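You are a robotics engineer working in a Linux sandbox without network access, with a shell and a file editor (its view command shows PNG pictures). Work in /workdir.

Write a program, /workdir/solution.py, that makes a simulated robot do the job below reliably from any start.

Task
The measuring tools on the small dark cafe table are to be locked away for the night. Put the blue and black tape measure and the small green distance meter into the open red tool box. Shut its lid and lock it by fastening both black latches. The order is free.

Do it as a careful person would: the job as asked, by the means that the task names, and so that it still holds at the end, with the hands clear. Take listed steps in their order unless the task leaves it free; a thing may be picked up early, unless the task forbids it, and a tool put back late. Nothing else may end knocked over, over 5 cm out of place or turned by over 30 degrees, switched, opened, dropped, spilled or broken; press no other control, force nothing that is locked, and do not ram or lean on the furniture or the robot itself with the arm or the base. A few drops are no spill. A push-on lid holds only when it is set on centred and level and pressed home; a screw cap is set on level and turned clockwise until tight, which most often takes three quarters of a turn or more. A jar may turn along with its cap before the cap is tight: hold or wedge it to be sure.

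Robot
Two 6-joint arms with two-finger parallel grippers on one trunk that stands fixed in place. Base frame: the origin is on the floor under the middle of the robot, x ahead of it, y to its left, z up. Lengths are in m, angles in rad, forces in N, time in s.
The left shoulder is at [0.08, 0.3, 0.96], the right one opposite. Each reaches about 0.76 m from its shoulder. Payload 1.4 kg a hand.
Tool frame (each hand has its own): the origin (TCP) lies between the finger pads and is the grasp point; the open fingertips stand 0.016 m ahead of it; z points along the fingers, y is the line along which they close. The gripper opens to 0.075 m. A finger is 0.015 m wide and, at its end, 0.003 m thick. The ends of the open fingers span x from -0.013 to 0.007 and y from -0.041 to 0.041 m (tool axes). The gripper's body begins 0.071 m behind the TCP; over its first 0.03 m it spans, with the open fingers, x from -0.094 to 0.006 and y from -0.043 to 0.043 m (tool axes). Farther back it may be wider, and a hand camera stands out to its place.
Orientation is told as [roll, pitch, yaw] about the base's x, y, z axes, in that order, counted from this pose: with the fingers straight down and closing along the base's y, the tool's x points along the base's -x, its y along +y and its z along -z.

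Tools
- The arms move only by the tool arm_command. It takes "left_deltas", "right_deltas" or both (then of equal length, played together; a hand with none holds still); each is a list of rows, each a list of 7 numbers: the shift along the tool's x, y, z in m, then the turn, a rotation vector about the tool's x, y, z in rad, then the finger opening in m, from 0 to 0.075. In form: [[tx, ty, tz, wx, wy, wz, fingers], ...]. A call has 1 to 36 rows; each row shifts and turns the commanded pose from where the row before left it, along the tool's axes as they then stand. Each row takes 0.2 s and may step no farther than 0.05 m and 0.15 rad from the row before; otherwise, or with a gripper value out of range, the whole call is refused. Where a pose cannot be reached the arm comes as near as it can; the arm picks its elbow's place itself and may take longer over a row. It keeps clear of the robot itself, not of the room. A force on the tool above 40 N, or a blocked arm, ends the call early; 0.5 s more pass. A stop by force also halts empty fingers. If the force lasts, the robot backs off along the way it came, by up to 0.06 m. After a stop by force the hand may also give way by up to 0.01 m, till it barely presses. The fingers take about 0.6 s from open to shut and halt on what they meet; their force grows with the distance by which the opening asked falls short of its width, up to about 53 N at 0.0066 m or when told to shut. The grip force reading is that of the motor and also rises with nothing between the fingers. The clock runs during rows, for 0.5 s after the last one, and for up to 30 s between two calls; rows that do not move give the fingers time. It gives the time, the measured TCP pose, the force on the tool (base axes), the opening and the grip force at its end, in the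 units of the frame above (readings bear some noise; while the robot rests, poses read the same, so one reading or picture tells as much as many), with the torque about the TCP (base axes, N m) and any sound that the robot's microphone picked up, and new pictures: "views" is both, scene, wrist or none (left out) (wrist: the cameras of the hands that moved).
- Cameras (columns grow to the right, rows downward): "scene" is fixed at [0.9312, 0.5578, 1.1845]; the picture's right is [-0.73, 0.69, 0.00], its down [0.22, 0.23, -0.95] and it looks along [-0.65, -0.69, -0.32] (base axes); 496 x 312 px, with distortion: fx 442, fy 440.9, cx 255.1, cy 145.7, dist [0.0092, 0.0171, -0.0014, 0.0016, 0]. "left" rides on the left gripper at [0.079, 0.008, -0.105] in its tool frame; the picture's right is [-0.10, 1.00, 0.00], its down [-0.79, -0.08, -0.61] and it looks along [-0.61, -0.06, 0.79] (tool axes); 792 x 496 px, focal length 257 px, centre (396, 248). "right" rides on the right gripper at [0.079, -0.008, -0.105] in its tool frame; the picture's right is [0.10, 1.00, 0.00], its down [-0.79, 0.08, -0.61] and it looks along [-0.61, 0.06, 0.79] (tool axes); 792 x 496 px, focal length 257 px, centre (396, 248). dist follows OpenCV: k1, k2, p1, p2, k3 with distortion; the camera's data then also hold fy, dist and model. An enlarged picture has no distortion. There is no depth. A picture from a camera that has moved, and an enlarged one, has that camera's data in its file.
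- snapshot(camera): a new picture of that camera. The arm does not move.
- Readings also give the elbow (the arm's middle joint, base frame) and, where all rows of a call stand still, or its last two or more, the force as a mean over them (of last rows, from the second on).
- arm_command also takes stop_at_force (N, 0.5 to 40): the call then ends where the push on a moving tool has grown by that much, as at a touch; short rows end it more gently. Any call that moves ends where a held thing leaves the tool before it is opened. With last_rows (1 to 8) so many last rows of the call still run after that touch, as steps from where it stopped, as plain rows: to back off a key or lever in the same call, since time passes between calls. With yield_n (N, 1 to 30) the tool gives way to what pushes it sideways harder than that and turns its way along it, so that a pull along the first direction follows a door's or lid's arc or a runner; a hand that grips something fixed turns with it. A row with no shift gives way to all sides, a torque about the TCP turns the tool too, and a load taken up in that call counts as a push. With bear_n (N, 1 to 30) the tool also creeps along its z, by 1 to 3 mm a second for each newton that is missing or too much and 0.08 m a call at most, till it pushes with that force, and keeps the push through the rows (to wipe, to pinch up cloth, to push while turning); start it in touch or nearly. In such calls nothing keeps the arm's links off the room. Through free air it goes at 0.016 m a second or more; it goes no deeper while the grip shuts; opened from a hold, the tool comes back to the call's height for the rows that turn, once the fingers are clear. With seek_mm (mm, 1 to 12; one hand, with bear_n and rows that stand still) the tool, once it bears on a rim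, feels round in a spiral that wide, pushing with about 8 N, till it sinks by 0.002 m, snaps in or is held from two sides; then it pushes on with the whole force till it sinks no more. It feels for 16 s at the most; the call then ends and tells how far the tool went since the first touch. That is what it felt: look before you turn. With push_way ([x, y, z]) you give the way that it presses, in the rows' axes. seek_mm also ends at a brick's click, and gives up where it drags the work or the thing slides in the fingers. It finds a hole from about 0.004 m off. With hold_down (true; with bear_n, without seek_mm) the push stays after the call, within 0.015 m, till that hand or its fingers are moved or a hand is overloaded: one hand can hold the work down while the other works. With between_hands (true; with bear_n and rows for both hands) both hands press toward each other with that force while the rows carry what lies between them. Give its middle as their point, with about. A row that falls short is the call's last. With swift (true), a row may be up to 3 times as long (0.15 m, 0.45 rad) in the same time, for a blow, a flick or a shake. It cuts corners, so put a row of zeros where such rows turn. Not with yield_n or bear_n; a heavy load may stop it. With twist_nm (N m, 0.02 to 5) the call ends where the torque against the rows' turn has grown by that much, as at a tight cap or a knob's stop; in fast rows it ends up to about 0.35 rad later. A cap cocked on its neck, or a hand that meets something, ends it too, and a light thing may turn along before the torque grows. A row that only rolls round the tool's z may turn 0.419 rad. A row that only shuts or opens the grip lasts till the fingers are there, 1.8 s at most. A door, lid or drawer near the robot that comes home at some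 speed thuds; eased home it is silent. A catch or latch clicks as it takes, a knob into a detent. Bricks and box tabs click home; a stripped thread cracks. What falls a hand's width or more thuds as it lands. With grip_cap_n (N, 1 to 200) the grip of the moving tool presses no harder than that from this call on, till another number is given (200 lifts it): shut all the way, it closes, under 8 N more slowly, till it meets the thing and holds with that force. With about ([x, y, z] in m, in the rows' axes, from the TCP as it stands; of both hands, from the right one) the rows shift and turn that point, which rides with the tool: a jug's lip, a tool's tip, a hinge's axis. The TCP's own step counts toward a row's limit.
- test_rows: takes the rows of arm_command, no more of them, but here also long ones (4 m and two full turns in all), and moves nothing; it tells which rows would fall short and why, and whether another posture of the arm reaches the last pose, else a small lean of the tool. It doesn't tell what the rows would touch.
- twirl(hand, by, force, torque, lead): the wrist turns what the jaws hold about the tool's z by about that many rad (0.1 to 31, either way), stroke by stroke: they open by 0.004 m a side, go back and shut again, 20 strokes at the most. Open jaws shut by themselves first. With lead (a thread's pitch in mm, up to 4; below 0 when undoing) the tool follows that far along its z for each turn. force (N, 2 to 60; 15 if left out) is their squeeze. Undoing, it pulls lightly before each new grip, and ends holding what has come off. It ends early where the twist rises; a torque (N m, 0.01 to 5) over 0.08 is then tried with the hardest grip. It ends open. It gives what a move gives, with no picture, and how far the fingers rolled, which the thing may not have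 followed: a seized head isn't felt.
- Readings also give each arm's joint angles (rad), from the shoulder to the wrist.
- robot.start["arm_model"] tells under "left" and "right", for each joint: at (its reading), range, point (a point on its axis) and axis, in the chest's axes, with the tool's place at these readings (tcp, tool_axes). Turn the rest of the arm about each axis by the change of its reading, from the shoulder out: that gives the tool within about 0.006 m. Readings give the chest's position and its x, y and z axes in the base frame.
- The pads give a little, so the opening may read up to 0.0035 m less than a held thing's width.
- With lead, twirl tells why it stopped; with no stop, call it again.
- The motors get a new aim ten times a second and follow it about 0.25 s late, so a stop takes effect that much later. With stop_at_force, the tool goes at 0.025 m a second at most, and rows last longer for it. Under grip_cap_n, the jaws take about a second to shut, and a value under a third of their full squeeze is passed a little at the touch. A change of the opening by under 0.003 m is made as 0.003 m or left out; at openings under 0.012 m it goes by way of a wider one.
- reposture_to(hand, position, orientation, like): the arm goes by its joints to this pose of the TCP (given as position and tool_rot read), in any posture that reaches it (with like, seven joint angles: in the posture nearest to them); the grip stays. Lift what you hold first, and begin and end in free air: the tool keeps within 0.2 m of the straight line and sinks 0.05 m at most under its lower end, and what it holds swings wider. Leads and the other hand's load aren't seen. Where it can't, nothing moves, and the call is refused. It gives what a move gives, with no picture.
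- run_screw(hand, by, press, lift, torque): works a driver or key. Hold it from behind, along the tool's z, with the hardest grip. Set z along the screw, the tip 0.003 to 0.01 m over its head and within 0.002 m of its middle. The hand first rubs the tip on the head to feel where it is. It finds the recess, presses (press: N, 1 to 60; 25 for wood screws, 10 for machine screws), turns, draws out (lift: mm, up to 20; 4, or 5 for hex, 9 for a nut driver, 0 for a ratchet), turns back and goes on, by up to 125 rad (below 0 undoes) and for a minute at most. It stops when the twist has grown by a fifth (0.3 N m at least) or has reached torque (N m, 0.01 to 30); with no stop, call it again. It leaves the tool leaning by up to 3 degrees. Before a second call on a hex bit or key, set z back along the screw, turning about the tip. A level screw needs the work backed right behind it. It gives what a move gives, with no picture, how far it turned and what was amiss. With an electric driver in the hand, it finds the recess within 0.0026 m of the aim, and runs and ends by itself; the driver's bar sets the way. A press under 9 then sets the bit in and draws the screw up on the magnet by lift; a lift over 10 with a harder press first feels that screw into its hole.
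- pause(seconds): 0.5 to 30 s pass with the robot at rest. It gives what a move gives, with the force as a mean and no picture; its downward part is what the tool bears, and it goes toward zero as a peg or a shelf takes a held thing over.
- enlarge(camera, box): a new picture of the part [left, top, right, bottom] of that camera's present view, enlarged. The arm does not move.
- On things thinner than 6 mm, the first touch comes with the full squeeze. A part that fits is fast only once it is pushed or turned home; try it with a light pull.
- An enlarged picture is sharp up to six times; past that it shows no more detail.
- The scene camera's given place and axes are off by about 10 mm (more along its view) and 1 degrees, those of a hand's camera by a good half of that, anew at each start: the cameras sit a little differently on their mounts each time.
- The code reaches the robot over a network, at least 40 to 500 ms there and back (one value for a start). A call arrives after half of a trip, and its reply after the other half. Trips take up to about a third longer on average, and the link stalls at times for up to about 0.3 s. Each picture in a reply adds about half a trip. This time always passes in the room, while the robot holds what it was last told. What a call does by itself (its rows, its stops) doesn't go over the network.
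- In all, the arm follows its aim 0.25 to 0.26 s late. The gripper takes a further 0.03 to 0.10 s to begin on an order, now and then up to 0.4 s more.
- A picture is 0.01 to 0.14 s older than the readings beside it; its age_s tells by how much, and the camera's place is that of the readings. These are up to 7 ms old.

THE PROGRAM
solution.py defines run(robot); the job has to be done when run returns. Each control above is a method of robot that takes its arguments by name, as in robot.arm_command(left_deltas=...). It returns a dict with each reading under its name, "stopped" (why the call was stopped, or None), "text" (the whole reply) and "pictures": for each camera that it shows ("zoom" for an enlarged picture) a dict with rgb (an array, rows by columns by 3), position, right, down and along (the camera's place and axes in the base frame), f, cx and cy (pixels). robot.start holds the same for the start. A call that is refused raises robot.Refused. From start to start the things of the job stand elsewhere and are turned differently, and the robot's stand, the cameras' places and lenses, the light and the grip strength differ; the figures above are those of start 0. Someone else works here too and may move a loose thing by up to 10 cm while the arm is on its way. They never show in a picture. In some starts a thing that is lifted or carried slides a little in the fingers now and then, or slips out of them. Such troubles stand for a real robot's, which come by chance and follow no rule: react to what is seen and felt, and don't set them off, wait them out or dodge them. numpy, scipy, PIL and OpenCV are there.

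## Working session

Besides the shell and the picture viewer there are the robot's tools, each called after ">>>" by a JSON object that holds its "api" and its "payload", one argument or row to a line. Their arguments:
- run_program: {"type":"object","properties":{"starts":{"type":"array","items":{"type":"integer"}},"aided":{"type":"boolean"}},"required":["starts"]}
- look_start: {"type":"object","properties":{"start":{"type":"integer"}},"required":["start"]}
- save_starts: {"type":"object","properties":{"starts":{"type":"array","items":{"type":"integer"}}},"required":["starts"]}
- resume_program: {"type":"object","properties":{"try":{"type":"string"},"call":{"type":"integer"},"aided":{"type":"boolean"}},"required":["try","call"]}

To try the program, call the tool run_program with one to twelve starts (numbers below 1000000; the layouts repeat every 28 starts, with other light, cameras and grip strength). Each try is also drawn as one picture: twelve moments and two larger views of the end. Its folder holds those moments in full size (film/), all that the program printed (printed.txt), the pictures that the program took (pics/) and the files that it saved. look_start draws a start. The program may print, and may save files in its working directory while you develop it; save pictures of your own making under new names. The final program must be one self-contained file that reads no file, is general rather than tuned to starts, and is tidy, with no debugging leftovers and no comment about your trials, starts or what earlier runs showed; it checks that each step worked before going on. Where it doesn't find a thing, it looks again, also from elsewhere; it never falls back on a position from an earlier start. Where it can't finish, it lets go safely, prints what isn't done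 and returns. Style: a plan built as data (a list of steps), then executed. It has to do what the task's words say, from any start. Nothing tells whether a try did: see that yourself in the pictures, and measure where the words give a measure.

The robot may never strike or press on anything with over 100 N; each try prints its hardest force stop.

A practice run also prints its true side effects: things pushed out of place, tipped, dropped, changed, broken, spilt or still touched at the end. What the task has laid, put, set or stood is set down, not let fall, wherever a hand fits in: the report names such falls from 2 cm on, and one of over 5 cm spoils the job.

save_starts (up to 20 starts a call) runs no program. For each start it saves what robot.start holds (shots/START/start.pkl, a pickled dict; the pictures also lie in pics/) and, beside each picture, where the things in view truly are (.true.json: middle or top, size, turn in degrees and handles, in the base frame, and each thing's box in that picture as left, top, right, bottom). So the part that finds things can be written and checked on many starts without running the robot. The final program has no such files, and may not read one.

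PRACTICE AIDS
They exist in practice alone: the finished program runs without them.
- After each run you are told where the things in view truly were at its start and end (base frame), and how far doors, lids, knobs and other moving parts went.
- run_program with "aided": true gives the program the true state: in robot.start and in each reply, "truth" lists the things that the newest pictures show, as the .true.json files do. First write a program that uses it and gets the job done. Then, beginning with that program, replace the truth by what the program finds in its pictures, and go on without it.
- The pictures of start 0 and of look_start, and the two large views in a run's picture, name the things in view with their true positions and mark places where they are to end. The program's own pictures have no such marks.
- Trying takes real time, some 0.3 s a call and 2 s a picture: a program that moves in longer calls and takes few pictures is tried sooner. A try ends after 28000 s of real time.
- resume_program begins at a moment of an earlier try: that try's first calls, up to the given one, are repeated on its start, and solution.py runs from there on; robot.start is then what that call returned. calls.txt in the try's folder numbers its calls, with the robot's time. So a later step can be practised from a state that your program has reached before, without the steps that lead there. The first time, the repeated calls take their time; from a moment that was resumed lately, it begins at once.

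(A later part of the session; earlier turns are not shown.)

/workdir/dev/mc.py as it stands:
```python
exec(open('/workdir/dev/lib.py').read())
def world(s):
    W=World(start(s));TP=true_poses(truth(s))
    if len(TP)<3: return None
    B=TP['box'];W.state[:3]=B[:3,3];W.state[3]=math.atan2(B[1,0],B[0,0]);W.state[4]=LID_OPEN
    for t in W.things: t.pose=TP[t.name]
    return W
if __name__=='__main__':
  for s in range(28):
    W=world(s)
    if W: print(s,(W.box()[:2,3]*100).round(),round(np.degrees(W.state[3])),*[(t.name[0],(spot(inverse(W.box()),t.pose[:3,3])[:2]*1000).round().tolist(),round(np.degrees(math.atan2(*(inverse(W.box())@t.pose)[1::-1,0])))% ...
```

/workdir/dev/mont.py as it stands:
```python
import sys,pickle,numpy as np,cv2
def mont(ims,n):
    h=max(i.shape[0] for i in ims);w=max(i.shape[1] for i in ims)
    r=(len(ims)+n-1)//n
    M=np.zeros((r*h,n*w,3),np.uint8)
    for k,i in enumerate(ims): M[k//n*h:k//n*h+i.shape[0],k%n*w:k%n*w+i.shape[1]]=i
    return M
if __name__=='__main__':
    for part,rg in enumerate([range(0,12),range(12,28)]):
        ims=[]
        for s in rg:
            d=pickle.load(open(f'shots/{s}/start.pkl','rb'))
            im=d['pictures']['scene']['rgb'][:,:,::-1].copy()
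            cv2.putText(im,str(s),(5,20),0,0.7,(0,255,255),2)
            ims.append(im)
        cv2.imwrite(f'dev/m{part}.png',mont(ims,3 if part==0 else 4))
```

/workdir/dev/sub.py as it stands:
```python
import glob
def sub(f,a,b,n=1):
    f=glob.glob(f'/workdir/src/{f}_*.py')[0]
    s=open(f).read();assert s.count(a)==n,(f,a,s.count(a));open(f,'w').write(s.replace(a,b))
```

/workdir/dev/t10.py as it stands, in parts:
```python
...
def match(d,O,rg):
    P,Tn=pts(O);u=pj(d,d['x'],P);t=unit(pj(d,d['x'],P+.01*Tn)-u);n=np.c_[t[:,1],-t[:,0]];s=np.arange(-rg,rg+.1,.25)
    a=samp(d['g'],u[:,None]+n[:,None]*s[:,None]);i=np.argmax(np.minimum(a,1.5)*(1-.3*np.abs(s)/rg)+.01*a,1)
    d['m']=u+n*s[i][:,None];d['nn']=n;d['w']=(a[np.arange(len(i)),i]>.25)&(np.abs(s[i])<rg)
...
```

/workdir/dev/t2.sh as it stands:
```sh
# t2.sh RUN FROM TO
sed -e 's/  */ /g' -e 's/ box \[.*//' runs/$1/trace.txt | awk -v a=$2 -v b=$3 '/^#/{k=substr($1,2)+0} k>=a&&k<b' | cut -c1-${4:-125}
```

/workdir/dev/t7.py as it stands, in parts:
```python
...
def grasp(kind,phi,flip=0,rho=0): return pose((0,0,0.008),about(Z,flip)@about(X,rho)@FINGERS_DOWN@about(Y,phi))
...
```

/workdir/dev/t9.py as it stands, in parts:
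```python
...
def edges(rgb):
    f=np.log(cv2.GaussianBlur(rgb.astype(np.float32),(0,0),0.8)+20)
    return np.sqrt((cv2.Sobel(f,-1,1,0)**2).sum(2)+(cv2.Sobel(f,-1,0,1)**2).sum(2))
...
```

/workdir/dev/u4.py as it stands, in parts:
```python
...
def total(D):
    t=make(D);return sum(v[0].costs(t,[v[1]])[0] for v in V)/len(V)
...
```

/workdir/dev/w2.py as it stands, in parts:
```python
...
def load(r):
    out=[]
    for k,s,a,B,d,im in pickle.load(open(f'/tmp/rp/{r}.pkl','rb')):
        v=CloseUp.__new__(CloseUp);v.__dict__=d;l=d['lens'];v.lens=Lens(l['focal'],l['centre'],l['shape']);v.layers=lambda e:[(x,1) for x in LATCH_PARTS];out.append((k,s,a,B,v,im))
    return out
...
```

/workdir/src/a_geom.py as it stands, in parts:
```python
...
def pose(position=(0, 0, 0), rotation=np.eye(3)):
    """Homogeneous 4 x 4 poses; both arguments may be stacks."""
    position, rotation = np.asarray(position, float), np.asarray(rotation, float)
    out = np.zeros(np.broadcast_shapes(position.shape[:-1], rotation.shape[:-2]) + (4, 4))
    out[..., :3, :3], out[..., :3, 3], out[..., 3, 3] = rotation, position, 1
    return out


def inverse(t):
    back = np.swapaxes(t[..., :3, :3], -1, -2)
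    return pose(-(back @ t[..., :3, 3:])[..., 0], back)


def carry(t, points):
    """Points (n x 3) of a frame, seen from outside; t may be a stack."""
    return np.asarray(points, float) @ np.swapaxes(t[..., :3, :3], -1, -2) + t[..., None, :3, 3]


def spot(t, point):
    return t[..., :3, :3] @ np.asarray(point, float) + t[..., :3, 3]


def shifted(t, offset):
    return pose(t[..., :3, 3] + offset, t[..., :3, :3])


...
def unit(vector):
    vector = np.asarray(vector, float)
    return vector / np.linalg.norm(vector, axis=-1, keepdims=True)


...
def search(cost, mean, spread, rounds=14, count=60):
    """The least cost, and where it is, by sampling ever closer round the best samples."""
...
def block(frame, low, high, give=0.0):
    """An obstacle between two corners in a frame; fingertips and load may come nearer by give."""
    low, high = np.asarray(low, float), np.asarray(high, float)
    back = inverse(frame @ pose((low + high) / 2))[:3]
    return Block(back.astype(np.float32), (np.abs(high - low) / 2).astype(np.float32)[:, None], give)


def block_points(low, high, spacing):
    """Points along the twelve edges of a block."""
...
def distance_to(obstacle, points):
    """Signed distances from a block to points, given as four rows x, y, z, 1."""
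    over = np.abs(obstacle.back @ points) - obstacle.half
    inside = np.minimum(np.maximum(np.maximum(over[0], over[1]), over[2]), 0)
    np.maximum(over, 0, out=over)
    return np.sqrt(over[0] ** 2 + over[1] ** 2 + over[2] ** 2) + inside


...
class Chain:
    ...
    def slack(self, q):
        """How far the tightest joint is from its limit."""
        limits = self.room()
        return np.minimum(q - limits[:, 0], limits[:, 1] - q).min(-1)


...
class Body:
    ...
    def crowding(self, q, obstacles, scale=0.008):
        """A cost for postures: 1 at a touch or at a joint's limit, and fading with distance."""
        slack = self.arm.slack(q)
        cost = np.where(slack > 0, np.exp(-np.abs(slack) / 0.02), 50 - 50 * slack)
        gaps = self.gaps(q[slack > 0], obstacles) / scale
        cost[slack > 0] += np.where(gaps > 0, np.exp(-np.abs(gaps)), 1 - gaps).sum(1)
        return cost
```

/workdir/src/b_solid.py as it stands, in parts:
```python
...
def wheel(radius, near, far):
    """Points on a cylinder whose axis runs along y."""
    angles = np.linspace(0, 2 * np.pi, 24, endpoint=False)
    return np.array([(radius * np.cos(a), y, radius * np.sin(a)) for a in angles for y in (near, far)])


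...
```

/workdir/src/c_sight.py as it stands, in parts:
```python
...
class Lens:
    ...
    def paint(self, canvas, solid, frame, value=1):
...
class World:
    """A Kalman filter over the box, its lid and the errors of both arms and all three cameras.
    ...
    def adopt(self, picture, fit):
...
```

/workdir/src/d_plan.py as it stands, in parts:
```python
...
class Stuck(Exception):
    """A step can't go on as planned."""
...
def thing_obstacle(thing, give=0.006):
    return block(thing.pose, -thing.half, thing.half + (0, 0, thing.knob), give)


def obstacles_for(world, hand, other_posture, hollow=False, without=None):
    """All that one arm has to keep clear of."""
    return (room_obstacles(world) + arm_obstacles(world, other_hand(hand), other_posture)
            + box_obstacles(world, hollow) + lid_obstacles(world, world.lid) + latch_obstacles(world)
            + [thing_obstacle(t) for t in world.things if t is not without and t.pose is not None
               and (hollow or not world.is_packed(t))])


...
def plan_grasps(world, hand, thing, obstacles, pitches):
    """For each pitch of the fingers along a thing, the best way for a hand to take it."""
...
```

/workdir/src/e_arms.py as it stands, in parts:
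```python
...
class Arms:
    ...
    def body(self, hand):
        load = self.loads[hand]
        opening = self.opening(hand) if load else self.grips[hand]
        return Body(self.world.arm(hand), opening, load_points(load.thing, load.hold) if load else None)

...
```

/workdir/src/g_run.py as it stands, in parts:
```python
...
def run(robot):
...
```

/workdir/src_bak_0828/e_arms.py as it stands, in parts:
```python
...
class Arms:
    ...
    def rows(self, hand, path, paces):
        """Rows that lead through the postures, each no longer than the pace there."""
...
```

```bash
cd /workdir/dev && cat > mc2.py <<'EOF'
exec(open('/workdir/dev/mc.py').read().split("if __name__")[0])
seed=int(sys.argv[1]);R=np.random.default_rng(seed);out=[]
def gap(a,ob):
    P=carry(a.pose,block_points(-a.half,a.half,.005));return distance_to(ob,np.vstack([P.T,np.ones(len(P))]).astype(np.float32)).min()
t0=time.time()
while time.time()-t0<float(sys.argv[2]):
    s=int(R.integers(28));W=world(s);k=int(R.integers(2));t,o=W.things[k],W.things[1-k]
    a=R.uniform(0,2*np.pi);d=R.uniform(.04,.1);t.pose=shifted(t.pose,(d*np.cos(a),d*np.sin(a),0))
    p=spot(inverse(W.box()),t.pose[:3,3]);g1=gap(t,block(W.box(),*BOX_SPAN));g2=gap(t,thing_obstacle(o))
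    if min(g1,g2)<.008 or p[0]>.38 or not -.2<p[1]<.16: continue
    cs=[]
    for th in (t,o):
        G=sorted([g for h in HANDS for g in plan_grasps(W,h,th,obstacles_for(W,h,AT_REST,without=th),PITCHES)],key=lambda g:g.cost);cs.append(G[0].cost)
    out.append((s,k,t.pose,p,g1,g2,cs))
pickle.dump(out,open(f'/tmp/mc{seed}.pkl','wb'))
EOF
export OMP_NUM_THREADS=1 OPENBLAS_NUM_THREADS=1; (python3 mc2.py 1 200 & python3 mc2.py 2 200; wait); python3 - <<'EOF'
import pickle,numpy as np
np.set_printoptions(precision=2,suppress=True)
O=[o for s in(1,2) for o in pickle.load(open(f'/tmp/mc{s}.pkl','rb'))]
c=np.array([o[6] for o in O]);print(len(O),[(th,(c[:,0]>th).mean().round(3),(c.min(1)>th).mean().round(3)) for th in(.6,1,1.6,2,2.5,3.5)])
for o in sorted(O,key=lambda o:-o[6][0])[:28]: print(o[0],'td'[o[1]],(o[3][:2]*1000).round(),round(o[4]*1000),round(o[5]*1000),np.array(o[6]))
EOF
```

```text
3145 [(0.6, np.float64(0.081), np.float64(0.004)), (1, np.float64(0.03), np.float64(0.0)), (1.6, np.float64(0.01), np.float64(0.0)), (2, np.float64(0.005), np.float64(0.0)), (2.5, np.float64(0.001), np.float64(0.0)), (3.5, np.float64(0.0), np.float64(0.0))]
24 t [323. 143.] 178 91 [3.22 0.04]
13 t [170. -51.] 12 34 [2.68 0.11]
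13 t [174. -56.] 15 30 [2.47 0.11]
13 t [180. -46.] 21 25 [2.39 0.16]
20 d [187. -71.] 17 23 [2.38 0.03]
20 d [177. -87.] 8 43 [2.37 0.03]
19 d [181. -48.] 12 81 [2.34 0.01]
24 t [342. 112.] 192 73 [2.3  0.04]
11 d [164. -96.] 11 62 [2.28 0.08]
11 d [172. -77.] 12 41 [2.24 0.1 ]
8 t [169. -41.] 18 43 [2.24 0.12]
19 d [185. -49.] 16 78 [2.23 0.01]
8 t [165. -25.] 14 40 [2.2 0.1]
19 d [190. -62.] 21 75 [2.15 0.01]
19 d [186. -59.] 17 78 [2.14 0.01]
9 t [169.  70.] 13 103 [2.03 0.06]
19 d [192. -55.] 23 72 [1.98 0.01]
13 t [180. -63.] 21 23 [1.96 0.11]
24 t [295. 156.] 157 100 [1.95 0.04]
19 d [194. -54.] 25 69 [1.91 0.01]
3 d [193. 130.] 15 88 [1.91 0.07]
3 d [186. 157.] 16 116 [1.9  0.07]
2 t [156.  39.] 8 61 [1.9 0.1]
11 d [ 158. -129.] 14 95 [1.88 0.07]
11 d [168. -97.] 14 62 [1.87 0.08]
24 t [329. 119.] 180 72 [1.79 0.04]
13 t [195. -53.] 36 10 [1.74 0.18]
3 d [189. 129.] 11 88 [1.71 0.07]
```

```bash
cd /workdir/dev && python3 - <<'EOF'
from sub import sub
sub('d','CRAMPED = 1.6','TIGHT, CRAMPED = 1.0, 3.0')
sub('f','grasp.cost > CRAMPED + 0.2','grasp.cost > CRAMPED')
sub('f','''        hand, cramped, planned = transfer.grasp.hand, transfer.grasp.cost > CRAMPED, thing.pose
''','''        hand, planned = transfer.grasp.hand, thing.pose
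''')
sub('f','if cramped or not thing.coloured:','if transfer.grasp.cost > TIGHT or not thing.coloured:')
sub('f','''        if cramped:
            raise Stuck(f'no hand fits round the {thing.name}')
''','')
EOF
cd .. && python3 -c "exec(open('dev/lib.py').read())" && cat solution.py
```

```text
exec(open('/workdir/dev/lib.py').read());exec(open('/workdir/dev/wrap.py').read())
main=run;DROPS=0
def run(robot): logged_run(robot,main)
```

>>> {"api": "run_program", "payload": {
  "starts": [39,44,45,46,47,48,49,50],
  "aided": true
}}

```text
start 39: the program ran to its end; ended at 264 s after 113 calls; force stops 0; side effects: none; picture: runs/020_start39/film.png
truly, at the start (base frame, m): tape measure middle [0.349, 0.063, 0.768], turned 114.0 degrees; laser distance meter middle [0.422, 0.158, 0.749], turned -62.0 degrees; red tool box lid middle [0.615, -0.162, 1.009], turned to 78.0 degrees (shut 0.0, open 100.0); red tool box first latch middle [0.477, 0.077, 0.863], turned to 80.0 degrees (shut 0.0, open 80.0); red tool box second latch middle [0.375, -0.024, 0.863], turned to 80.0 degrees (shut 0.0, open 80.0); measure key middle [0.409, 0.151, 0.768], slid to -0.0 (shut 0.0, open 0.004); work glove middle [0.614, 0.3, 0.764]; red tool box middle [0.53, -0.078, 0.81], turned -135.0 degrees; work glove middle [0.692, 0.379, 0.764]; open screw box middle [0.715, 0.164, 0.809], turned 135.0 degrees; chipboard offcut middle [0.732, 0.279, 0.743], turned 137.0 degrees; masking tape roll middle [0.806, -0.396, 0.888], turned 135.0 degrees; masking tape roll middle [0.806, -0.396, 0.924], turned 135.0 degrees; open screw box middle [0.82, 0.242, 0.804], turned -130.0 degrees; black flask middle [0.507, -0.709, 1.015], turned 135.0 degrees; crumpled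 cloth middle [0.723, -0.595, 0.902], turned 165.0 degrees
truly, at the end (base frame, m): tape measure middle [0.538, -0.133, 0.774], turned 124.0 degrees; red tool box lid middle [0.53, -0.077, 0.911], turned to -0.0 degrees (shut 0.0, open 100.0); red tool box first latch middle [0.49, 0.064, 0.885], turned to 0.0 degrees (shut 0.0, open 80.0); red tool box second latch middle [0.389, -0.038, 0.885], turned to 0.0 degrees (shut 0.0, open 80.0); black flask middle [0.507, -0.709, 1.015], turned 135.0 degrees
truly, parts that move: red tool box lid turns from 0 (shut) to 100 (open) degrees: 78 at the start, -0 to 78 on the way, -0 at the end; red tool box first latch turns from 0 (shut) to 80 (open) degrees: 80 at the start, -0 to 80 on the way, 0 at the end; red tool box second latch turns from 0 (shut) to 80 (open) degrees: 80 at the start, 0 to 80 on the way, 0 at the end; measure key slides from 0 (shut) to 4 (open) mm: -0 at the start, -0 to -0 on the way, -0 at the end
Both tools are in the box, its lid is shut and both latches are fastened.

start 44: the program ran to its end; ended at 248 s after 115 calls; force stops 0; side effects: none; picture: runs/020_start44/film.png
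truly, at the start (base frame, m): tape measure middle [0.258, 0.129, 0.768], turned 129.0 degrees; laser distance meter middle [0.405, 0.118, 0.749], turned 113.0 degrees; red tool box lid middle [0.615, -0.162, 1.009], turned to 78.0 degrees (shut 0.0, open 100.0); red tool box first latch middle [0.477, 0.077, 0.863], turned to 80.0 degrees (shut 0.0, open 80.0); red tool box second latch middle [0.375, -0.024, 0.863], turned to 80.0 degrees (shut 0.0, open 80.0); measure key middle [0.419, 0.124, 0.768], slid to -0.0 (shut 0.0, open 0.004); work glove middle [0.614, 0.3, 0.764]; red tool box middle [0.53, -0.078, 0.81], turned -135.0 degrees; work glove middle [0.692, 0.379, 0.764]; open screw box middle [0.715, 0.164, 0.809], turned 135.0 degrees; chipboard offcut middle [0.732, 0.279, 0.743], turned 137.0 degrees; masking tape roll middle [0.806, -0.396, 0.924], turned 135.0 degrees; open screw box middle [0.82, 0.242, 0.804], turned -130.0 degrees; crumpled cloth middle [0.723, -0.595, 0.902], turned 165.0 degrees
truly, at the end (base frame, m): tape measure middle [0.525, 0.002, 0.774], turned 100.0 degrees; red tool box lid middle [0.53, -0.078, 0.911], turned to -0.0 degrees (shut 0.0, open 100.0); red tool box first latch middle [0.49, 0.064, 0.885], turned to 0.0 degrees (shut 0.0, open 80.0); red tool box second latch middle [0.389, -0.038, 0.885], turned to 0.1 degrees (shut 0.0, open 80.0); black flask middle [0.507, -0.709, 1.015], turned 135.0 degrees
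truly, parts that move: red tool box lid turns from 0 (shut) to 100 (open) degrees: 78 at the start, -0 to 78 on the way, -0 at the end; red tool box first latch turns from 0 (shut) to 80 (open) degrees: 80 at the start, -0 to 80 on the way, 0 at the end; red tool box second latch turns from 0 (shut) to 80 (open) degrees: 80 at the start, 0.1 to 80 on the way, 0.1 at the end; measure key slides from 0 (shut) to 4 (open) mm: -0 at the start, -0 to -0 on the way, -0 at the end
Both tools are in the box, its lid is shut and both latches are fastened.

start 45: the program ran to its end; ended at 244 s after 110 calls; force stops 0; side effects: none; picture: runs/020_start45/film.png
truly, at the start (base frame, m): tape measure middle [0.35, 0.07, 0.768], turned -108.0 degrees; laser distance meter middle [0.355, 0.204, 0.749], turned 125.0 degrees; red tool box lid middle [0.615, -0.162, 1.009], turned to 78.0 degrees (shut 0.0, open 100.0); red tool box first latch middle [0.477, 0.077, 0.863], turned to 80.0 degrees (shut 0.0, open 80.0); red tool box second latch middle [0.375, -0.024, 0.863], turned to 80.0 degrees (shut 0.0, open 80.0); measure key middle [0.367, 0.212, 0.768], slid to -0.0 (shut 0.0, open 0.004); work glove middle [0.614, 0.3, 0.764]; red tool box middle [0.53, -0.078, 0.81], turned -135.0 degrees; work glove middle [0.692, 0.379, 0.764]; open screw box middle [0.715, 0.164, 0.809], turned 135.0 degrees; chipboard offcut middle [0.732, 0.279, 0.743], turned 137.0 degrees; masking tape roll middle [0.806, -0.396, 0.888], turned 135.0 degrees; masking tape roll middle [0.806, -0.396, 0.924], turned 135.0 degrees; open screw box middle [0.82, 0.242, 0.804], turned -130.0 degrees; black flask middle [0.507, -0.709, 1.015], turned 135.0 degrees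; crumpled cloth middle [0.723, -0.595, 0.902], turned 165.0 degrees
truly, at the end (base frame, m): tape measure middle [0.53, -0.027, 0.774], turned 41.0 degrees; red tool box lid middle [0.53, -0.077, 0.911], turned to -0.0 degrees (shut 0.0, open 100.0); red tool box first latch middle [0.49, 0.064, 0.885], turned to 0.0 degrees (shut 0.0, open 80.0); red tool box second latch middle [0.389, -0.038, 0.885], turned to 0.0 degrees (shut 0.0, open 80.0); black flask middle [0.507, -0.709, 1.015], turned 135.0 degrees
truly, parts that move: red tool box lid turns from 0 (shut) to 100 (open) degrees: 78 at the start, -0 to 78 on the way, -0 at the end; red tool box first latch turns from 0 (shut) to 80 (open) degrees: 80 at the start, 0 to 80 on the way, 0 at the end; red tool box second latch turns from 0 (shut) to 80 (open) degrees: 80 at the start, -0 to 80 on the way, 0 at the end; measure key slides from 0 (shut) to 4 (open) mm: -0 at the start, -0 to -0 on the way, -0 at the end
Both tools are in the box, its lid is shut and both latches are fastened.

start 46: the program ran to its end; ended at 268 s after 131 calls; force stops 0; side effects: none; picture: runs/020_start46/film.png
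truly, at the start (base frame, m): tape measure middle [0.398, -0.028, 0.768], turned -23.0 degrees; laser distance meter middle [0.414, 0.168, 0.749], turned 144.0 degrees; red tool box lid middle [0.65, -0.198, 1.009], turned to 78.0 degrees (shut 0.0, open 100.0); red tool box first latch middle [0.512, 0.042, 0.863], turned to 80.0 degrees (shut 0.0, open 80.0); red tool box second latch middle [0.411, -0.06, 0.863], turned to 80.0 degrees (shut 0.0, open 80.0); measure key middle [0.422, 0.18, 0.768], slid to -0.0 (shut 0.0, open 0.004); red tool box middle [0.566, -0.113, 0.81], turned -135.0 degrees; work glove middle [0.65, 0.265, 0.764]; work glove middle [0.728, 0.344, 0.764]; chipboard offcut middle [0.767, 0.244, 0.743], turned 137.0 degrees; open screw box middle [0.751, 0.128, 0.809], turned 135.0 degrees
truly, at the end (base frame, m): laser distance meter middle [0.617, -0.098, 0.755], turned 50.0 degrees; red tool box lid middle [0.565, -0.113, 0.911], turned to -0.0 degrees (shut 0.0, open 100.0); red tool box first latch middle [0.526, 0.029, 0.885], turned to 0.0 degrees (shut 0.0, open 80.0); red tool box second latch middle [0.424, -0.073, 0.885], turned to 0.0 degrees (shut 0.0, open 80.0)
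truly, parts that move: red tool box lid turns from 0 (shut) to 100 (open) degrees: 78 at the start, -0 to 78 on the way, -0 at the end; red tool box first latch turns from 0 (shut) to 80 (open) degrees: 80 at the start, -0 to 80 on the way, 0 at the end; red tool box second latch turns from 0 (shut) to 80 (open) degrees: 80 at the start, -0 to 80 on the way, 0 at the end; measure key slides from 0 (shut) to 4 (open) mm: -0 at the start, -0 to -0 on the way, -0 at the end
Both tools are in the box, its lid is shut and both latches are fastened.

start 47: the program ran to its end; ended at 260 s after 128 calls; force stops 0; side effects: none; picture: runs/020_start47/film.png
truly, at the start (base frame, m): tape measure middle [0.326, 0.18, 0.768], turned -125.0 degrees; laser distance meter middle [0.425, 0.151, 0.749], turned 107.0 degrees; red tool box lid middle [0.65, -0.127, 1.009], turned to 78.0 degrees (shut 0.0, open 100.0); red tool box first latch middle [0.512, 0.113, 0.863], turned to 80.0 degrees (shut 0.0, open 80.0); red tool box second latch middle [0.411, 0.011, 0.863], turned to 80.0 degrees (shut 0.0, open 80.0); measure key middle [0.439, 0.155, 0.768], slid to -0.0 (shut 0.0, open 0.004); work glove middle [0.65, 0.335, 0.764]; red tool box middle [0.566, -0.042, 0.81], turned -135.0 degrees; board screw middle [0.726, 0.217, 0.759], turned 41.0 degrees; work glove middle [0.728, 0.415, 0.764]; board screw middle [0.747, 0.195, 0.759], turned -6.0 degrees; open screw box middle [0.751, 0.199, 0.809], turned 135.0 degrees; chipboard offcut middle [0.767, 0.315, 0.743], turned 137.0 degrees; crumpled cloth middle [0.759, -0.559, 0.902], turned 165.0 degrees
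truly, at the end (base frame, m): tape measure middle [0.583, 0.01, 0.774], turned 42.0 degrees; laser distance meter middle [0.546, -0.079, 0.755], turned 45.0 degrees; red tool box lid middle [0.565, -0.042, 0.911], turned to -0.0 degrees (shut 0.0, open 100.0); red tool box first latch middle [0.526, 0.099, 0.885], turned to 0.0 degrees (shut 0.0, open 80.0); red tool box second latch middle [0.424, -0.003, 0.885], turned to 0.0 degrees (shut 0.0, open 80.0); black flask middle [0.542, -0.674, 1.015], turned 135.0 degrees
truly, parts that move: red tool box lid turns from 0 (shut) to 100 (open) degrees: 78 at the start, -0 to 78 on the way, -0 at the end; red tool box first latch turns from 0 (shut) to 80 (open) degrees: 80 at the start, -0 to 80 on the way, 0 at the end; red tool box second latch turns from 0 (shut) to 80 (open) degrees: 80 at the start, -0 to 80 on the way, 0 at the end; measure key slides from 0 (shut) to 4 (open) mm: -0 at the start, -0 to -0 on the way, -0 at the end
Both tools are in the box, its lid is shut and both latches are fastened.

start 48: the program ran to its end; ended at 250 s after 112 calls; force stops 0; side effects: none; picture: runs/020_start48/film.png
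truly, at the start (base frame, m): tape measure middle [0.338, 0.062, 0.768], turned 16.0 degrees; laser distance meter middle [0.397, 0.17, 0.749], turned 105.0 degrees; red tool box lid middle [0.615, -0.162, 1.009], turned to 78.0 degrees (shut 0.0, open 100.0); red tool box first latch middle [0.477, 0.077, 0.863], turned to 80.0 degrees (shut 0.0, open 80.0); red tool box second latch middle [0.375, -0.024, 0.863], turned to 80.0 degrees (shut 0.0, open 80.0); measure key middle [0.412, 0.174, 0.768], slid to -0.0 (shut 0.0, open 0.004); work glove middle [0.614, 0.3, 0.764]; red tool box middle [0.53, -0.078, 0.81], turned -135.0 degrees; work glove middle [0.692, 0.379, 0.764]; open screw box middle [0.715, 0.164, 0.809], turned 135.0 degrees; chipboard offcut middle [0.732, 0.279, 0.743], turned 137.0 degrees; open screw box middle [0.82, 0.242, 0.804], turned -130.0 degrees; black flask middle [0.507, -0.709, 1.015], turned 135.0 degrees; crumpled cloth middle [0.723, -0.595, 0.902], turned 165.0 degrees
truly, at the end (base frame, m): tape measure middle [0.553, -0.014, 0.774], turned 38.0 degrees; red tool box lid middle [0.53, -0.077, 0.911], turned to -0.0 degrees (shut 0.0, open 100.0); red tool box first latch middle [0.49, 0.064, 0.885], turned to 0.0 degrees (shut 0.0, open 80.0); red tool box second latch middle [0.389, -0.038, 0.885], turned to 0.0 degrees (shut 0.0, open 80.0); black flask middle [0.507, -0.709, 1.015], turned 135.0 degrees
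truly, parts that move: red tool box lid turns from 0 (shut) to 100 (open) degrees: 78 at the start, -0 to 78 on the way, -0 at the end; red tool box first latch turns from 0 (shut) to 80 (open) degrees: 80 at the start, 0 to 80 on the way, 0 at the end; red tool box second latch turns from 0 (shut) to 80 (open) degrees: 80 at the start, 0 to 80 on the way, 0 at the end; measure key slides from 0 (shut) to 4 (open) mm: -0 at the start, -0 to -0 on the way, -0 at the end
Both tools are in the box, its lid is shut and both latches are fastened.

start 49: the program ran to its end; ended at 245 s after 114 calls; force stops 0; side effects: none; picture: runs/020_start49/film.png
truly, at the start (base frame, m): tape measure middle [0.352, 0.066, 0.768], turned -97.0 degrees; laser distance meter middle [0.323, 0.161, 0.749], turned -51.0 degrees; red tool box lid middle [0.615, -0.162, 1.009], turned to 78.0 degrees (shut 0.0, open 100.0); red tool box first latch middle [0.477, 0.077, 0.863], turned to 80.0 degrees (shut 0.0, open 80.0); red tool box second latch middle [0.375, -0.024, 0.863], turned to 80.0 degrees (shut 0.0, open 80.0); measure key middle [0.311, 0.151, 0.768], slid to -0.0 (shut 0.0, open 0.004); work glove middle [0.614, 0.3, 0.764]; red tool box middle [0.53, -0.078, 0.81], turned -135.0 degrees; work glove middle [0.692, 0.379, 0.764]; open screw box middle [0.715, 0.164, 0.809], turned 135.0 degrees; chipboard offcut middle [0.732, 0.279, 0.743], turned 137.0 degrees; open screw box middle [0.82, 0.242, 0.804], turned -130.0 degrees; black flask middle [0.507, -0.709, 1.015], turned 135.0 degrees; crumpled cloth middle [0.723, -0.595, 0.902], turned 165.0 degrees
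truly, at the end (base frame, m): tape measure middle [0.548, -0.009, 0.774], turned 49.0 degrees; laser distance meter middle [0.588, -0.073, 0.755], turned 116.0 degrees; red tool box lid middle [0.53, -0.077, 0.911], turned to -0.0 degrees (shut 0.0, open 100.0); red tool box first latch middle [0.49, 0.064, 0.885], turned to 0.0 degrees (shut 0.0, open 80.0); red tool box second latch middle [0.389, -0.038, 0.885], turned to 0.1 degrees (shut 0.0, open 80.0); black flask middle [0.507, -0.709, 1.015], turned 135.0 degrees
truly, parts that move: red tool box lid turns from 0 (shut) to 100 (open) degrees: 78 at the start, -0 to 78 on the way, -0 at the end; red tool box first latch turns from 0 (shut) to 80 (open) degrees: 80 at the start, -0 to 80 on the way, 0 at the end; red tool box second latch turns from 0 (shut) to 80 (open) degrees: 80 at the start, 0.1 to 80 on the way, 0.1 at the end; measure key slides from 0 (shut) to 4 (open) mm: -0 at the start, -0 to -0 on the way, -0 at the end
Both tools are in the box, its lid is shut and both latches are fastened.

start 50: the program ran to its end; ended at 383 s after 188 calls; force stops 0; side effects: none; picture: runs/020_start50/film.png
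truly, at the start (base frame, m): tape measure middle [0.253, 0.061, 0.768], turned -129.0 degrees; laser distance meter middle [0.46, 0.095, 0.749], turned -23.0 degrees; red tool box lid middle [0.65, -0.198, 1.009], turned to 78.0 degrees (shut 0.0, open 100.0); red tool box first latch middle [0.512, 0.042, 0.863], turned to 80.0 degrees (shut 0.0, open 80.0); red tool box second latch middle [0.411, -0.06, 0.863], turned to 80.0 degrees (shut 0.0, open 80.0); measure key middle [0.454, 0.081, 0.768], slid to -0.0 (shut 0.0, open 0.004); red tool box middle [0.566, -0.113, 0.81], turned -135.0 degrees; work glove middle [0.65, 0.265, 0.764]; work glove middle [0.728, 0.344, 0.764]; chipboard offcut middle [0.767, 0.244, 0.743], turned 137.0 degrees; open screw box middle [0.751, 0.128, 0.809], turned 135.0 degrees
truly, at the end (base frame, m): tape measure middle [0.542, -0.157, 0.774], turned 134.0 degrees; laser distance meter middle [0.621, -0.118, 0.755], turned -128.0 degrees; red tool box lid middle [0.566, -0.113, 0.911], turned to -0.0 degrees (shut 0.0, open 100.0); red tool box first latch middle [0.526, 0.029, 0.885], turned to 0.0 degrees (shut 0.0, open 80.0); red tool box second latch middle [0.424, -0.073, 0.885], turned to 0.0 degrees (shut 0.0, open 80.0)
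truly, parts that move: red tool box lid turns from 0 (shut) to 100 (open) degrees: 78 at the start, -0 to 78 on the way, -0 at the end; red tool box first latch turns from 0 (shut) to 80 (open) degrees: 80 at the start, 0 to 80 on the way, 0 at the end; red tool box second latch turns from 0 (shut) to 80 (open) degrees: 80 at the start, -0 to 80 on the way, 0 at the end; measure key slides from 0 (shut) to 4 (open) mm: -0 at the start, -0 to -0 on the way, -0 at the end
put the tape measure into the box: the right arm stopped: the tape measure slipped out
Both tools are in the box, its lid is shut and both latches are fastened.
```

```bash
cd /workdir && python3 dev/sm.py 020 12 | cut -c1-190; cat > dev/ds.py <<'EOF'
import sys,re,glob
for d in sorted(glob.glob(f'/workdir/runs/{sys.argv[1]}*'),key=lambda d:int(d.split('start')[1])):
    L=[re.sub(' +',' ',l).strip() for l in open(d+'/trace.txt')];o=[]
    for a,b in zip(L,L[1:]):
        if ' look ' in a and('descend' in a or 'hover' in a):
            m=re.match(r'confirm (\w) \w+ (\w+) \[(.*?)\].*?(?:err \[(.*?)\] (-?\d+))?$',b)
            if m:
                n=m.group(3).split();e=max(abs(float(x)) for x in m.group(4).split()) if m.group(4) else -1
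                o.append(('| '+m.group(1)+' ' if 'hover' in a else '')+(f"{float(n[0]):.2f}/{float(n[1]):.0f}/{e:.0f}/{m.group(5)}" if m.group(2)!='None' else 'N')+('!' if m.group(2)=='False' else ''))
    print(d.split('start')[1],*o)
EOF
python3 dev/ds.py 020
```

```text
020_start39 calls 113 cpu 30 lllrrRr tr0.36l sh1.13 tr0.67r tr0.66r pa0.46 | latch -1.4/0.1 -2.1/0.0 2.0/0.0 18.5/15.5 2.3/0.1 1.9/0.1 | maxe 12.0
020_start44 calls 115 cpu 34 lllrrr tr0.31r tr0.31r sh1.17 tr0.74l pa0.56 | latch 22.1/18.4 -5.0/0.0 2.3/0.0 16.6/13.0 2.0/0.1 1.8/0.1 | maxe 12.0
020_start45 calls 110 cpu 29 lllrrr tr0.33l sh0.93 tr0.45l pa0.40 | latch 15.9/14.0 -2.1/0.1 2.1/0.1 1.5/0.1 2.4/0.0 2.3/0.0 | maxe 8.0
020_start46 calls 131 cpu 39 lllrrr tr0.57l> st0.09 tr0.46r tr0.46r sh0.87 tr0.47r pa0.31 | latch 29.9/28.5 -1.9/0.0 2.2/0.0 0.2/0.1 3.0/0.0 2.4/0.0 | maxe 16.0
     #22 confirm t scene True [ 0.76 1017.11] at [178. 57. 34.] up2 err [2. 1. 1.] 7
020_start47 calls 128 cpu 36 lllrrr tr0.32l sh1.27 tr1.07l> st0.10 tr0.78r tr0.78r pa0.68 | latch -3.4/0.1 -2.9/0.0 1.9/0.0 0.7/0.1 -0.3/0.0 3.1/0.0 | maxe 12.0
020_start48 calls 112 cpu 29 lllrrRr tr0.19l sh0.81 tr0.60l pa0.54 | latch 15.1/14.0 -2.5/0.1 2.2/0.1 17.7/13.9 2.2/0.1 1.9/0.1 | maxe 12.0
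020_start49 calls 114 cpu 31 lllrrr tr0.41l sh1.08 tr0.54l pa0.49 | latch -2.6/0.1 -1.9/0.0 1.7/0.0 18.1/15.5 0.5/0.1 1.9/0.1 | maxe 9.0
020_start50 calls 188 cpu 56 lllrrRrrrr tr0.60l> st0.10 tr0.47r tr0.60r sh0.76 tr0.45r pa0.40 tr0.60l> st0.08 tr0.36r tr0.37r pa0.35 | latch 22.7/19.8 -3.4/0.1 2.6/0.1 -0.1/0.1 -1.4/0.0 2.6/
     #42 confirm d right True [ 0.92 3915.35] at [296. -99. 15.] up2 err [-2. 7. 1.] 1
     #44 confirm d right True [ 0.91 3985.06] at [ 297. -100. 15.] up2 err [-2. 8. 1.] 1
     #46 confirm d right True [ 0.91 4055.5 ] at [297. -99. 15.] up2 err [-3. 7. 1.] 1
     #56 MOVED laser distance meter [ -9. -12. 0.] 5
     #75 MOVED tape measure [ 74. 39. -29.] 15
     #76 t156 r n23 F[0. 1.3 0. ] o0.0 stopped in row 6 (right hand): the held thing left the tool; the commanded pose is now the measured one stopped in row 6 (right hand): t
     #76 PRINT put the tape measure into the box: the right arm stopped: the tape measure slipped out
     #78 discover t right True [ 0.87 762.13] at [319. 18. 33.] up2 err [1. 1. 0.] 2
39 | d 0.91/3964/1/-0 0.91/3938/2/-0 0.91/3687/1/-0 0.94/3591/1/-1 | t 0.74/427/2/-0 0.73/428/2/-0 0.80/459/2/0 0.80/462/1/-0
44 | t 0.76/529/5/-0 0.77/544/3/-1 0.81/565/5/-1 0.87/624/5/-1 | d 0.93/3997/2/0 0.94/3974/2/-0 0.93/3903/2/1 0.92/3818/2/-0
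45 | d 0.94/3892/1/0 0.93/3857/1/0 0.93/3852/1/0 0.93/3815/1/-0 | t 0.81/620/1/0 0.81/618/1/0 0.84/686/2/0 0.84/734/1/-1
46 | d 0.95/3870/2/-0 0.94/3849/2/-0 0.94/3847/2/-0 0.93/3957/2/-0 | d 0.90/4026/2/1 0.90/4052/2/1 0.90/4076/2/1 0.93/3887/3/1 | t 0.78/472/1/2 0.83/519/1/1 0.87/655/1/1 0.88/736/1/2
47 | t 0.81/492/1/-1 0.83/496/1/-0 0.85/589/1/0 0.90/530/1/0 | d 0.90/3263/1/1 0.92/3200/0/1 0.92/3276/0/0 0.92/3451/1/0 | d 0.89/4033/1/0 0.90/4060/1/0 0.91/4085/2/0 0.93/3901/2/-0
48 | t 0.78/480/1/1 0.80/491/1/1 0.81/509/1/0 0.88/539/1/-0 | d 0.93/3877/1/0 0.92/3872/1/0 0.92/3878/1/0 0.92/3766/1/-0
49 | d 0.92/4067/1/1 0.92/4090/1/0 0.93/4115/1/0 0.94/4154/1/-0 | t 0.81/550/1/-0 0.82/564/2/-0 0.83/620/2/1 0.84/679/2/0
50 | d 0.91/4069/2/-0 0.91/4077/2/-0 0.91/4069/2/-0 0.90/3852/2/-0 | d 0.92/3976/6/1 0.92/3915/7/1 0.91/3985/8/1 0.91/4056/7/1 | t 0.86/563/1/0 0.87/585/1/1 0.87/617/2/-0 0.89/670/2/-0 | t 0.84/519/0/-0 0.86/541/0/-1 0.87/554/1/1 0.89/561/1/-1 | t 0.81/472/4/1 0.78/407/4/0 0.81/464/4/1 0.85/409/3/1
```

```bash
cd /workdir && sh dev/t2.sh 020_start50 26 60 150
```

```text
#26 t60 l n1 p[42.65 15.69 76.37] F[ 0.2 -0.6 0.4] o0.0635 <put/set_down>
#27 t62 l n8 p[43.04 16.42 81.28] F[ 4.9 -1.5 -1.5] o0.0635 <put/set_down> e[ 0 -1 -11] 1
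#28 look left True [26. 1. 0.5]
 confirm d left True [ 0.91 3984.7 ] at [294. -97. 14.] up2 err [-2. 3. 0.] 1
 plan_transfer 0.47 distance meter right 0.19 pitch 0.30 None
#29 t66 l n2 p[42.94 16.64 82.29] F[ 0. -0.9 -2.1] o0.0635 <take/survey> e[-1 1 0] 0
#30 t69 l n12 p[22.94 40.41 98.26] F[3.2 0.5 2.4] o0.0635 <take/survey>
#31 t72 r n12 p[ 34.64 -16.08 94.6 ] F[ 0.5 0.2 -0.7] o0.075 <survey/look_from>
#32 look right True [130. 0.89 4.02]
 confirm d right True [ 0.91 3959.51] at [292. -99. 14.] up2 err [0. 4. 0.] 0
 confirm t right True [ 0.88 173.1 ] at [345. 96. 33.] up2 err [1. 2. 0.] -1
#33 t76 r n9 p[ 36.42 -1.34 101.01] F[-1.3 -1.4 -0.3] o0.075 <survey/look_from>
#34 look right True [116. 0.93 3.83]
 confirm d right True [ 0.91 2116.24] at [292. -95. 14.] up2 err [-2. 1. 0.] 0
 confirm t right None [ 0.91 2116.24] at [345. 96. 33.] up2 err [1. 2. 0.] -1
#35 t82 r n23 p[34.86 -2.89 96.48] F[-1.7 -2.7 -2.6] o0.075 <survey/look_from>
#36 look right False [41. 0.83 0.28]
#37 t87 r n16 p[34.49 -5.85 96.31] F[-2. -3.5 -2.2] o0.075 <survey/look_from>
#38 look right True [163. 0.99 4.15]
 confirm d right True [ 0.92 3959.89] at [291. -95. 15.] up2 err [-2. 0. 1.] 1
 confirm t right None [ 0.92 3959.89] at [345. 97. 34.] up2 err [1. 1. 1.] -1
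 plan_transfer 0.60 distance meter right 0.32 pitch 0.30 None
#39 t94 r n23 p[42.83 13.99 82. ] F[ 1.2 -1.2 1.8] o0.075 <take/hover>
#40 look right False 0
 confirm d right True [ 0.92 3976.21] at [296. -99. 15.] up2 err [-3. 6. 1.] 1
 confirm d right True [ 0.92 3962.25] at [296. -99. 15.] up2 err [-3. 6. 1.] 1
 confirm t right None [ 0.92 3962.25] at [345. 97. 34.] up2 err [1. 1. 1.] -1
#41 t96 r n3 p[42.37 14.54 79.6 ] F[-3.5 -4.9 1.1] o0.075 <take/descend> e[-3 -3 -1] 1
#42 look right False 0
 confirm d right True [ 0.92 3915.35] at [296. -99. 15.] up2 err [-2. 7. 1.] 1
#43 t98 r n4 p[42.68 15.93 77.89] F[-4.4 -7.3 1.2] o0.075 <take/descend> e[2 3 2] 1
#44 look right False 0
 confirm d right True [ 0.91 3985.06] at [ 297. -100. 15.] up2 err [-2. 8. 1.] 1
#45 t100 r n4 p[41.83 15.58 75.51] F[-2.4 -4.6 0.6] o0.075 <take/descend> e[-1 -3 -3] 1
#46 look right False 0
 confirm d right True [ 0.91 4055.5 ] at [297. -99. 15.] up2 err [-3. 7. 1.] 1
#47 t102 r n2 p[42.17 16.48 76.35] F[4.3 7. 0.1] o0.075 <take/descend> e[2 5 6] 1
#48 t104 r n1 p[42.19 16.48 76.45] F[3.5 5. 1.1] o0.0505 <pack/take>
 plan_sharing 0.76 [ 0.47 1.3 0.7 0.92 1.76 -1.94]
#49 t109 r n4 p[41.33 14.79 78.22] F[ 0.7 2.3 -2.8] o0.0505 <put/set_down> e[ -6 -7 -21] 3
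#50 t114 r n18 p[ 59.1 -10.41 93.57] F[-4.8 -3.1 -1.8] o0.0496 <put/set_down>
#51 look right True [51. 1. 0.97]
 confirm t right None [51. 1. 0.97] at [345. 97. 34.] up2 err [1. 1. 1.] -1
#52 t116 r n6 p[ 60.45 -10.55 89.13] F[-5.1 -2.9 -0.9] o0.0496 <put/set_down> e[0 3 8] 1
#53 t118 r n9 p[ 61.11 -11.07 81.82] F[-5.8 -3.6 -1.5] o0.0496 <put/set_down> e[-2 -1 -6] 1
#54 t120 r n6 p[62.11 -9.95 77.22] F[-0.3 1.3 0.6] o0.0496 <put/set_down> e[ 4 -1 9] 1
#55 t122 r n3 p[62.07 -9.95 77.22] F[9.1 5.9 0.8] o0.0496 <put/set_down> e[3 0 7] 1
#56 t123 r n1 p[62.03 -9.98 77.14] F[-2.5 -0.9 -0.1] o0.0636 <put/set_down>
MOVED laser distance meter [ -9. -12. 0.] 5
#57 t126 r n9 p[ 60.69 -13.11 81.8 ] F[ 5.4 2.6 -1.1] o0.0636 <put/set_down> e[ -4 -2 -12] 1
#58 t128 r n6 p[ 61.71 -14.01 89.04] F[ 3.9 1.8 -1.6] o0.0636 <put/set_down> e[0 2 1] 1
#59 t129 r n4 p[ 61.29 -14.3 94.99] F[ 1.4 -0.7 -2.3] o0.0636 <put/set_down> e[ 0 -2 1] 0
```

```bash
cd /workdir && python3 - <<'EOF'
import glob,re,collections
C=collections.Counter();rows=[]
for d in sorted(glob.glob('runs/01[6789]*')+glob.glob('runs/02*')):
    try: L=[re.sub(' +',' ',l).strip() for l in open(d+'/trace.txt')]
    except: continue
    last=None;r=[]
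    for l in L:
        m=re.search(r'strain l tip\[.*?\] ask\[ ?(-?\d+)\..*?F\[ ?(-?\d+)',l)
        if m and int(m.group(1))!=0: last=(int(m.group(1)),int(m.group(2)));r.append(f'{-last[0]}/{last[1]}')
        if 'click' in l: r.append('C' if 'press_latch' in l else 'c')
    rows.append(d.split('start')[1]+':'+' '.join(r))
print(' | '.join(rows))
EOF
```

```text
10:C 6/2 c 6/7 | 11:c 6/6 6/6 C | 12:C 6/3 c 6/6 | 13:c 6/5 6/5 C | 14: | 15:C 6/1 c 6/4 | 6:c 6/8 c 6/7 | 8:6/4 C c 6/4 | 14:c 6/8 c 6/6 | 16:c 6/3 c 6/10 | 17:c 6/7 6/6 C | 18:6/8 C 6/10 C | 19:c 6/5 c 6/7 | 20:6/7 C 6/7 C | 21:c 6/5 C 6/8 | 22:6/7 C 6/8 C | 23:6/7 C 6/5 C | 24:c 6/7 c 6/7 | 25:c 6/6 C 6/2 | 26:c 6/4 6/6 C | 27:6/6 C C 6/8 | 28:c 6/5 6/8 C | 29:6/7 C 6/7 C | 30:6/4 C 6/6 C | 31:c 6/7 C 6/4 | 32:6/7 C 6/7 C | 33:c c c 6/6 C 6/5 | 35:c 6/6 6/9 C | 37: | 39:6/7 C 6/8 C | 41:c 6/4 6/8 C | 43:6/5 C 6/7 C | 39:c 6/7 6/7 C | 44:C 6/5 6/8 C | 45:6/7 C c 6/5 | 46:C 6/0 c 6/6 | 47:c 6/9 c 6/4 | 48:6/7 C 6/5 C | 49:c 6/5 6/8 C | 50:6/7 C c 6/5
```

```bash
cd /workdir && cp solution.py dev/solution_dev.py && cat > dev/build.py <<'EOF'
import glob,ast,re,collections,sys
s=''.join(l for f in sorted(glob.glob('/workdir/src/[a-g]_*.py')) for l in open(f) if 'picture.note =' not in l)
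open(sys.argv[1] if len(sys.argv)>1 else '/workdir/dev/final.py','w').write(s)
tree=ast.parse(s);L=s.split('\n');print(len(L),'lines')
for i,l in enumerate(L):
    if len(l)>120 or l!=l.rstrip(): print('long',i+1,len(l),l.strip()[:60])
words=collections.Counter(re.findall(r'[A-Za-z_]\w*',s))
names=set()
for n in ast.walk(tree):
    if isinstance(n,(ast.FunctionDef,ast.ClassDef)): names.add(n.name)
    if isinstance(n,ast.Name): names.add(n.id)
    if isinstance(n,ast.Attribute) and isinstance(n.ctx,ast.Store): names.add(n.attr)
    if isinstance(n,ast.alias): names.add(n.name.split('.')[-1])
print('once:',[n for n in names if words[n]==1 and n[:2]!='__' and n not in dir(__builtins__)])
loads={n.attr for n in ast.walk(tree) if isinstance(n,ast.Attribute) and isinstance(n.ctx,ast.Load)}
print('attrs never read:',{n.attr for n in ast.walk(tree) if isinstance(n,ast.Attribute) and isinstance(n.ctx,ast.Store)}-loads)
tops={n.name for n in tree.body if isinstance(n,(ast.FunctionDef,ast.ClassDef))}
for f in ast.walk(tree):
    if isinstance(f,ast.FunctionDef):
        st={n.id for n in ast.walk(f) if isinstance(n,ast.Name) and isinstance(n.ctx,ast.Store)}|{a.arg for a in f.args.args}
        ld={n.id for n in ast.walk(f) if isinstance(n,ast.Name) and isinstance(n.ctx,ast.Load)}
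        if st-ld-{'_','self'}: print('unused in',f.name,st-ld-{'_','self'})
        if st&tops: print('shadows in',f.name,st&tops)
print('no docstring:',[f.name for f in ast.walk(tree) if isinstance(f,ast.FunctionDef) and not ast.get_docstring(f) and f.end_lineno-f.lineno>7 and f.name!='__init__'])
EOF
python3 dev/build.py
```

```text
2086 lines
long 1364 125 total[hopeful] += body.crowding(q[hopeful], obstacles) + 0.2
once: ['numpy']
attrs never read: set()
shadows in wheel {'near'}
shadows in outline {'run'}
unused in paint_balls {'canvas'}
shadows in agreement {'near'}
unused in wish {'q'}
unused in wish {'q'}
no docstring: ['run', 'paint', 'adopt', 'cost']
```

```bash
cd /workdir/dev && python3 - <<'EOF'
from sub import sub
sub('d','''            total[hopeful] += body.crowding(q[hopeful], obstacles) + 0.2 * np.exp(-body.arm.slack(q[hopeful]).clip(0) / 0.08)
            total[~hopeful] += 50 + 50 * np.maximum(-body.arm.slack(q[~hopeful]), 0)
''','''            slack = body.arm.slack(q)
            total[hopeful] += body.crowding(q[hopeful], obstacles) + 0.2 * np.exp(-slack[hopeful].clip(0) / 0.08)
            total[~hopeful] += 50 + 50 * np.maximum(-slack[~hopeful], 0)
''')
sub('b','def wheel(radius, near, far):','def wheel(radius, first, last):')
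sub('b','for y in (near, far)','for y in (first, last)')
sub('b','''        run = ends[:, 1] - ends[:, 0]
        outward = unit(np.cross(run, ends[:, 0] - eye))''','''        edges = ends[:, 1] - ends[:, 0]
        outward = unit(np.cross(edges, ends[:, 0] - eye))''')
sub('b','np.linalg.norm(run, axis=1)','np.linalg.norm(edges, axis=1)')
sub('b','share[:, None] * run[k]','share[:, None] * edges[k]')
sub('c','        near = cv2.dilate(','        nearby = cv2.dilate(')
sub('c','(near * self.colour)','(nearby * self.colour)')
sub('c','''    def paint(self, canvas, solid, frame, value=1):
''','''    def paint(self, canvas, solid, frame, value=1):
        """Fill the outline of that part of a solid which lies before the lens."""
''')
sub('c','''    def adopt(self, picture, fit):
''','''    def adopt(self, picture, fit):
        """Take over a fit's state if it is good, and tell whether; the things keep their places by the box."""
''')
sub('g','''def run(robot):
''','''def run(robot):
    """Find the box and the tools, then pack, shut and lock."""
''')
sub('g','except (Stuck, job.robot.Refused) as trouble:','except job.troubles as trouble:')
sub('f','suppress(Stuck, self.robot.Refused)','suppress(*self.troubles)',3)
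sub('f','''        self.robot, self.world = robot, World(robot.start)
''','''        self.world, self.troubles = World(robot.start), (Stuck, robot.Refused, np.linalg.LinAlgError)
''')
EOF
grep -n "self.robot\|job.robot" ../src/f_job.py ../src/g_run.py; python3 build.py /workdir/solution.py && cp ../solution.py final_v1.py && cd .. && python3 -c "import solution; print(solution.run)"; rm -rf __pycache__
```

```text
2090 lines
once: ['numpy', 'run']
attrs never read: set()
unused in paint_balls {'canvas'}
unused in wish {'q'}
unused in wish {'q'}
no docstring: ['cost']
<function run at 0x7f1fe1c1aa20>
```

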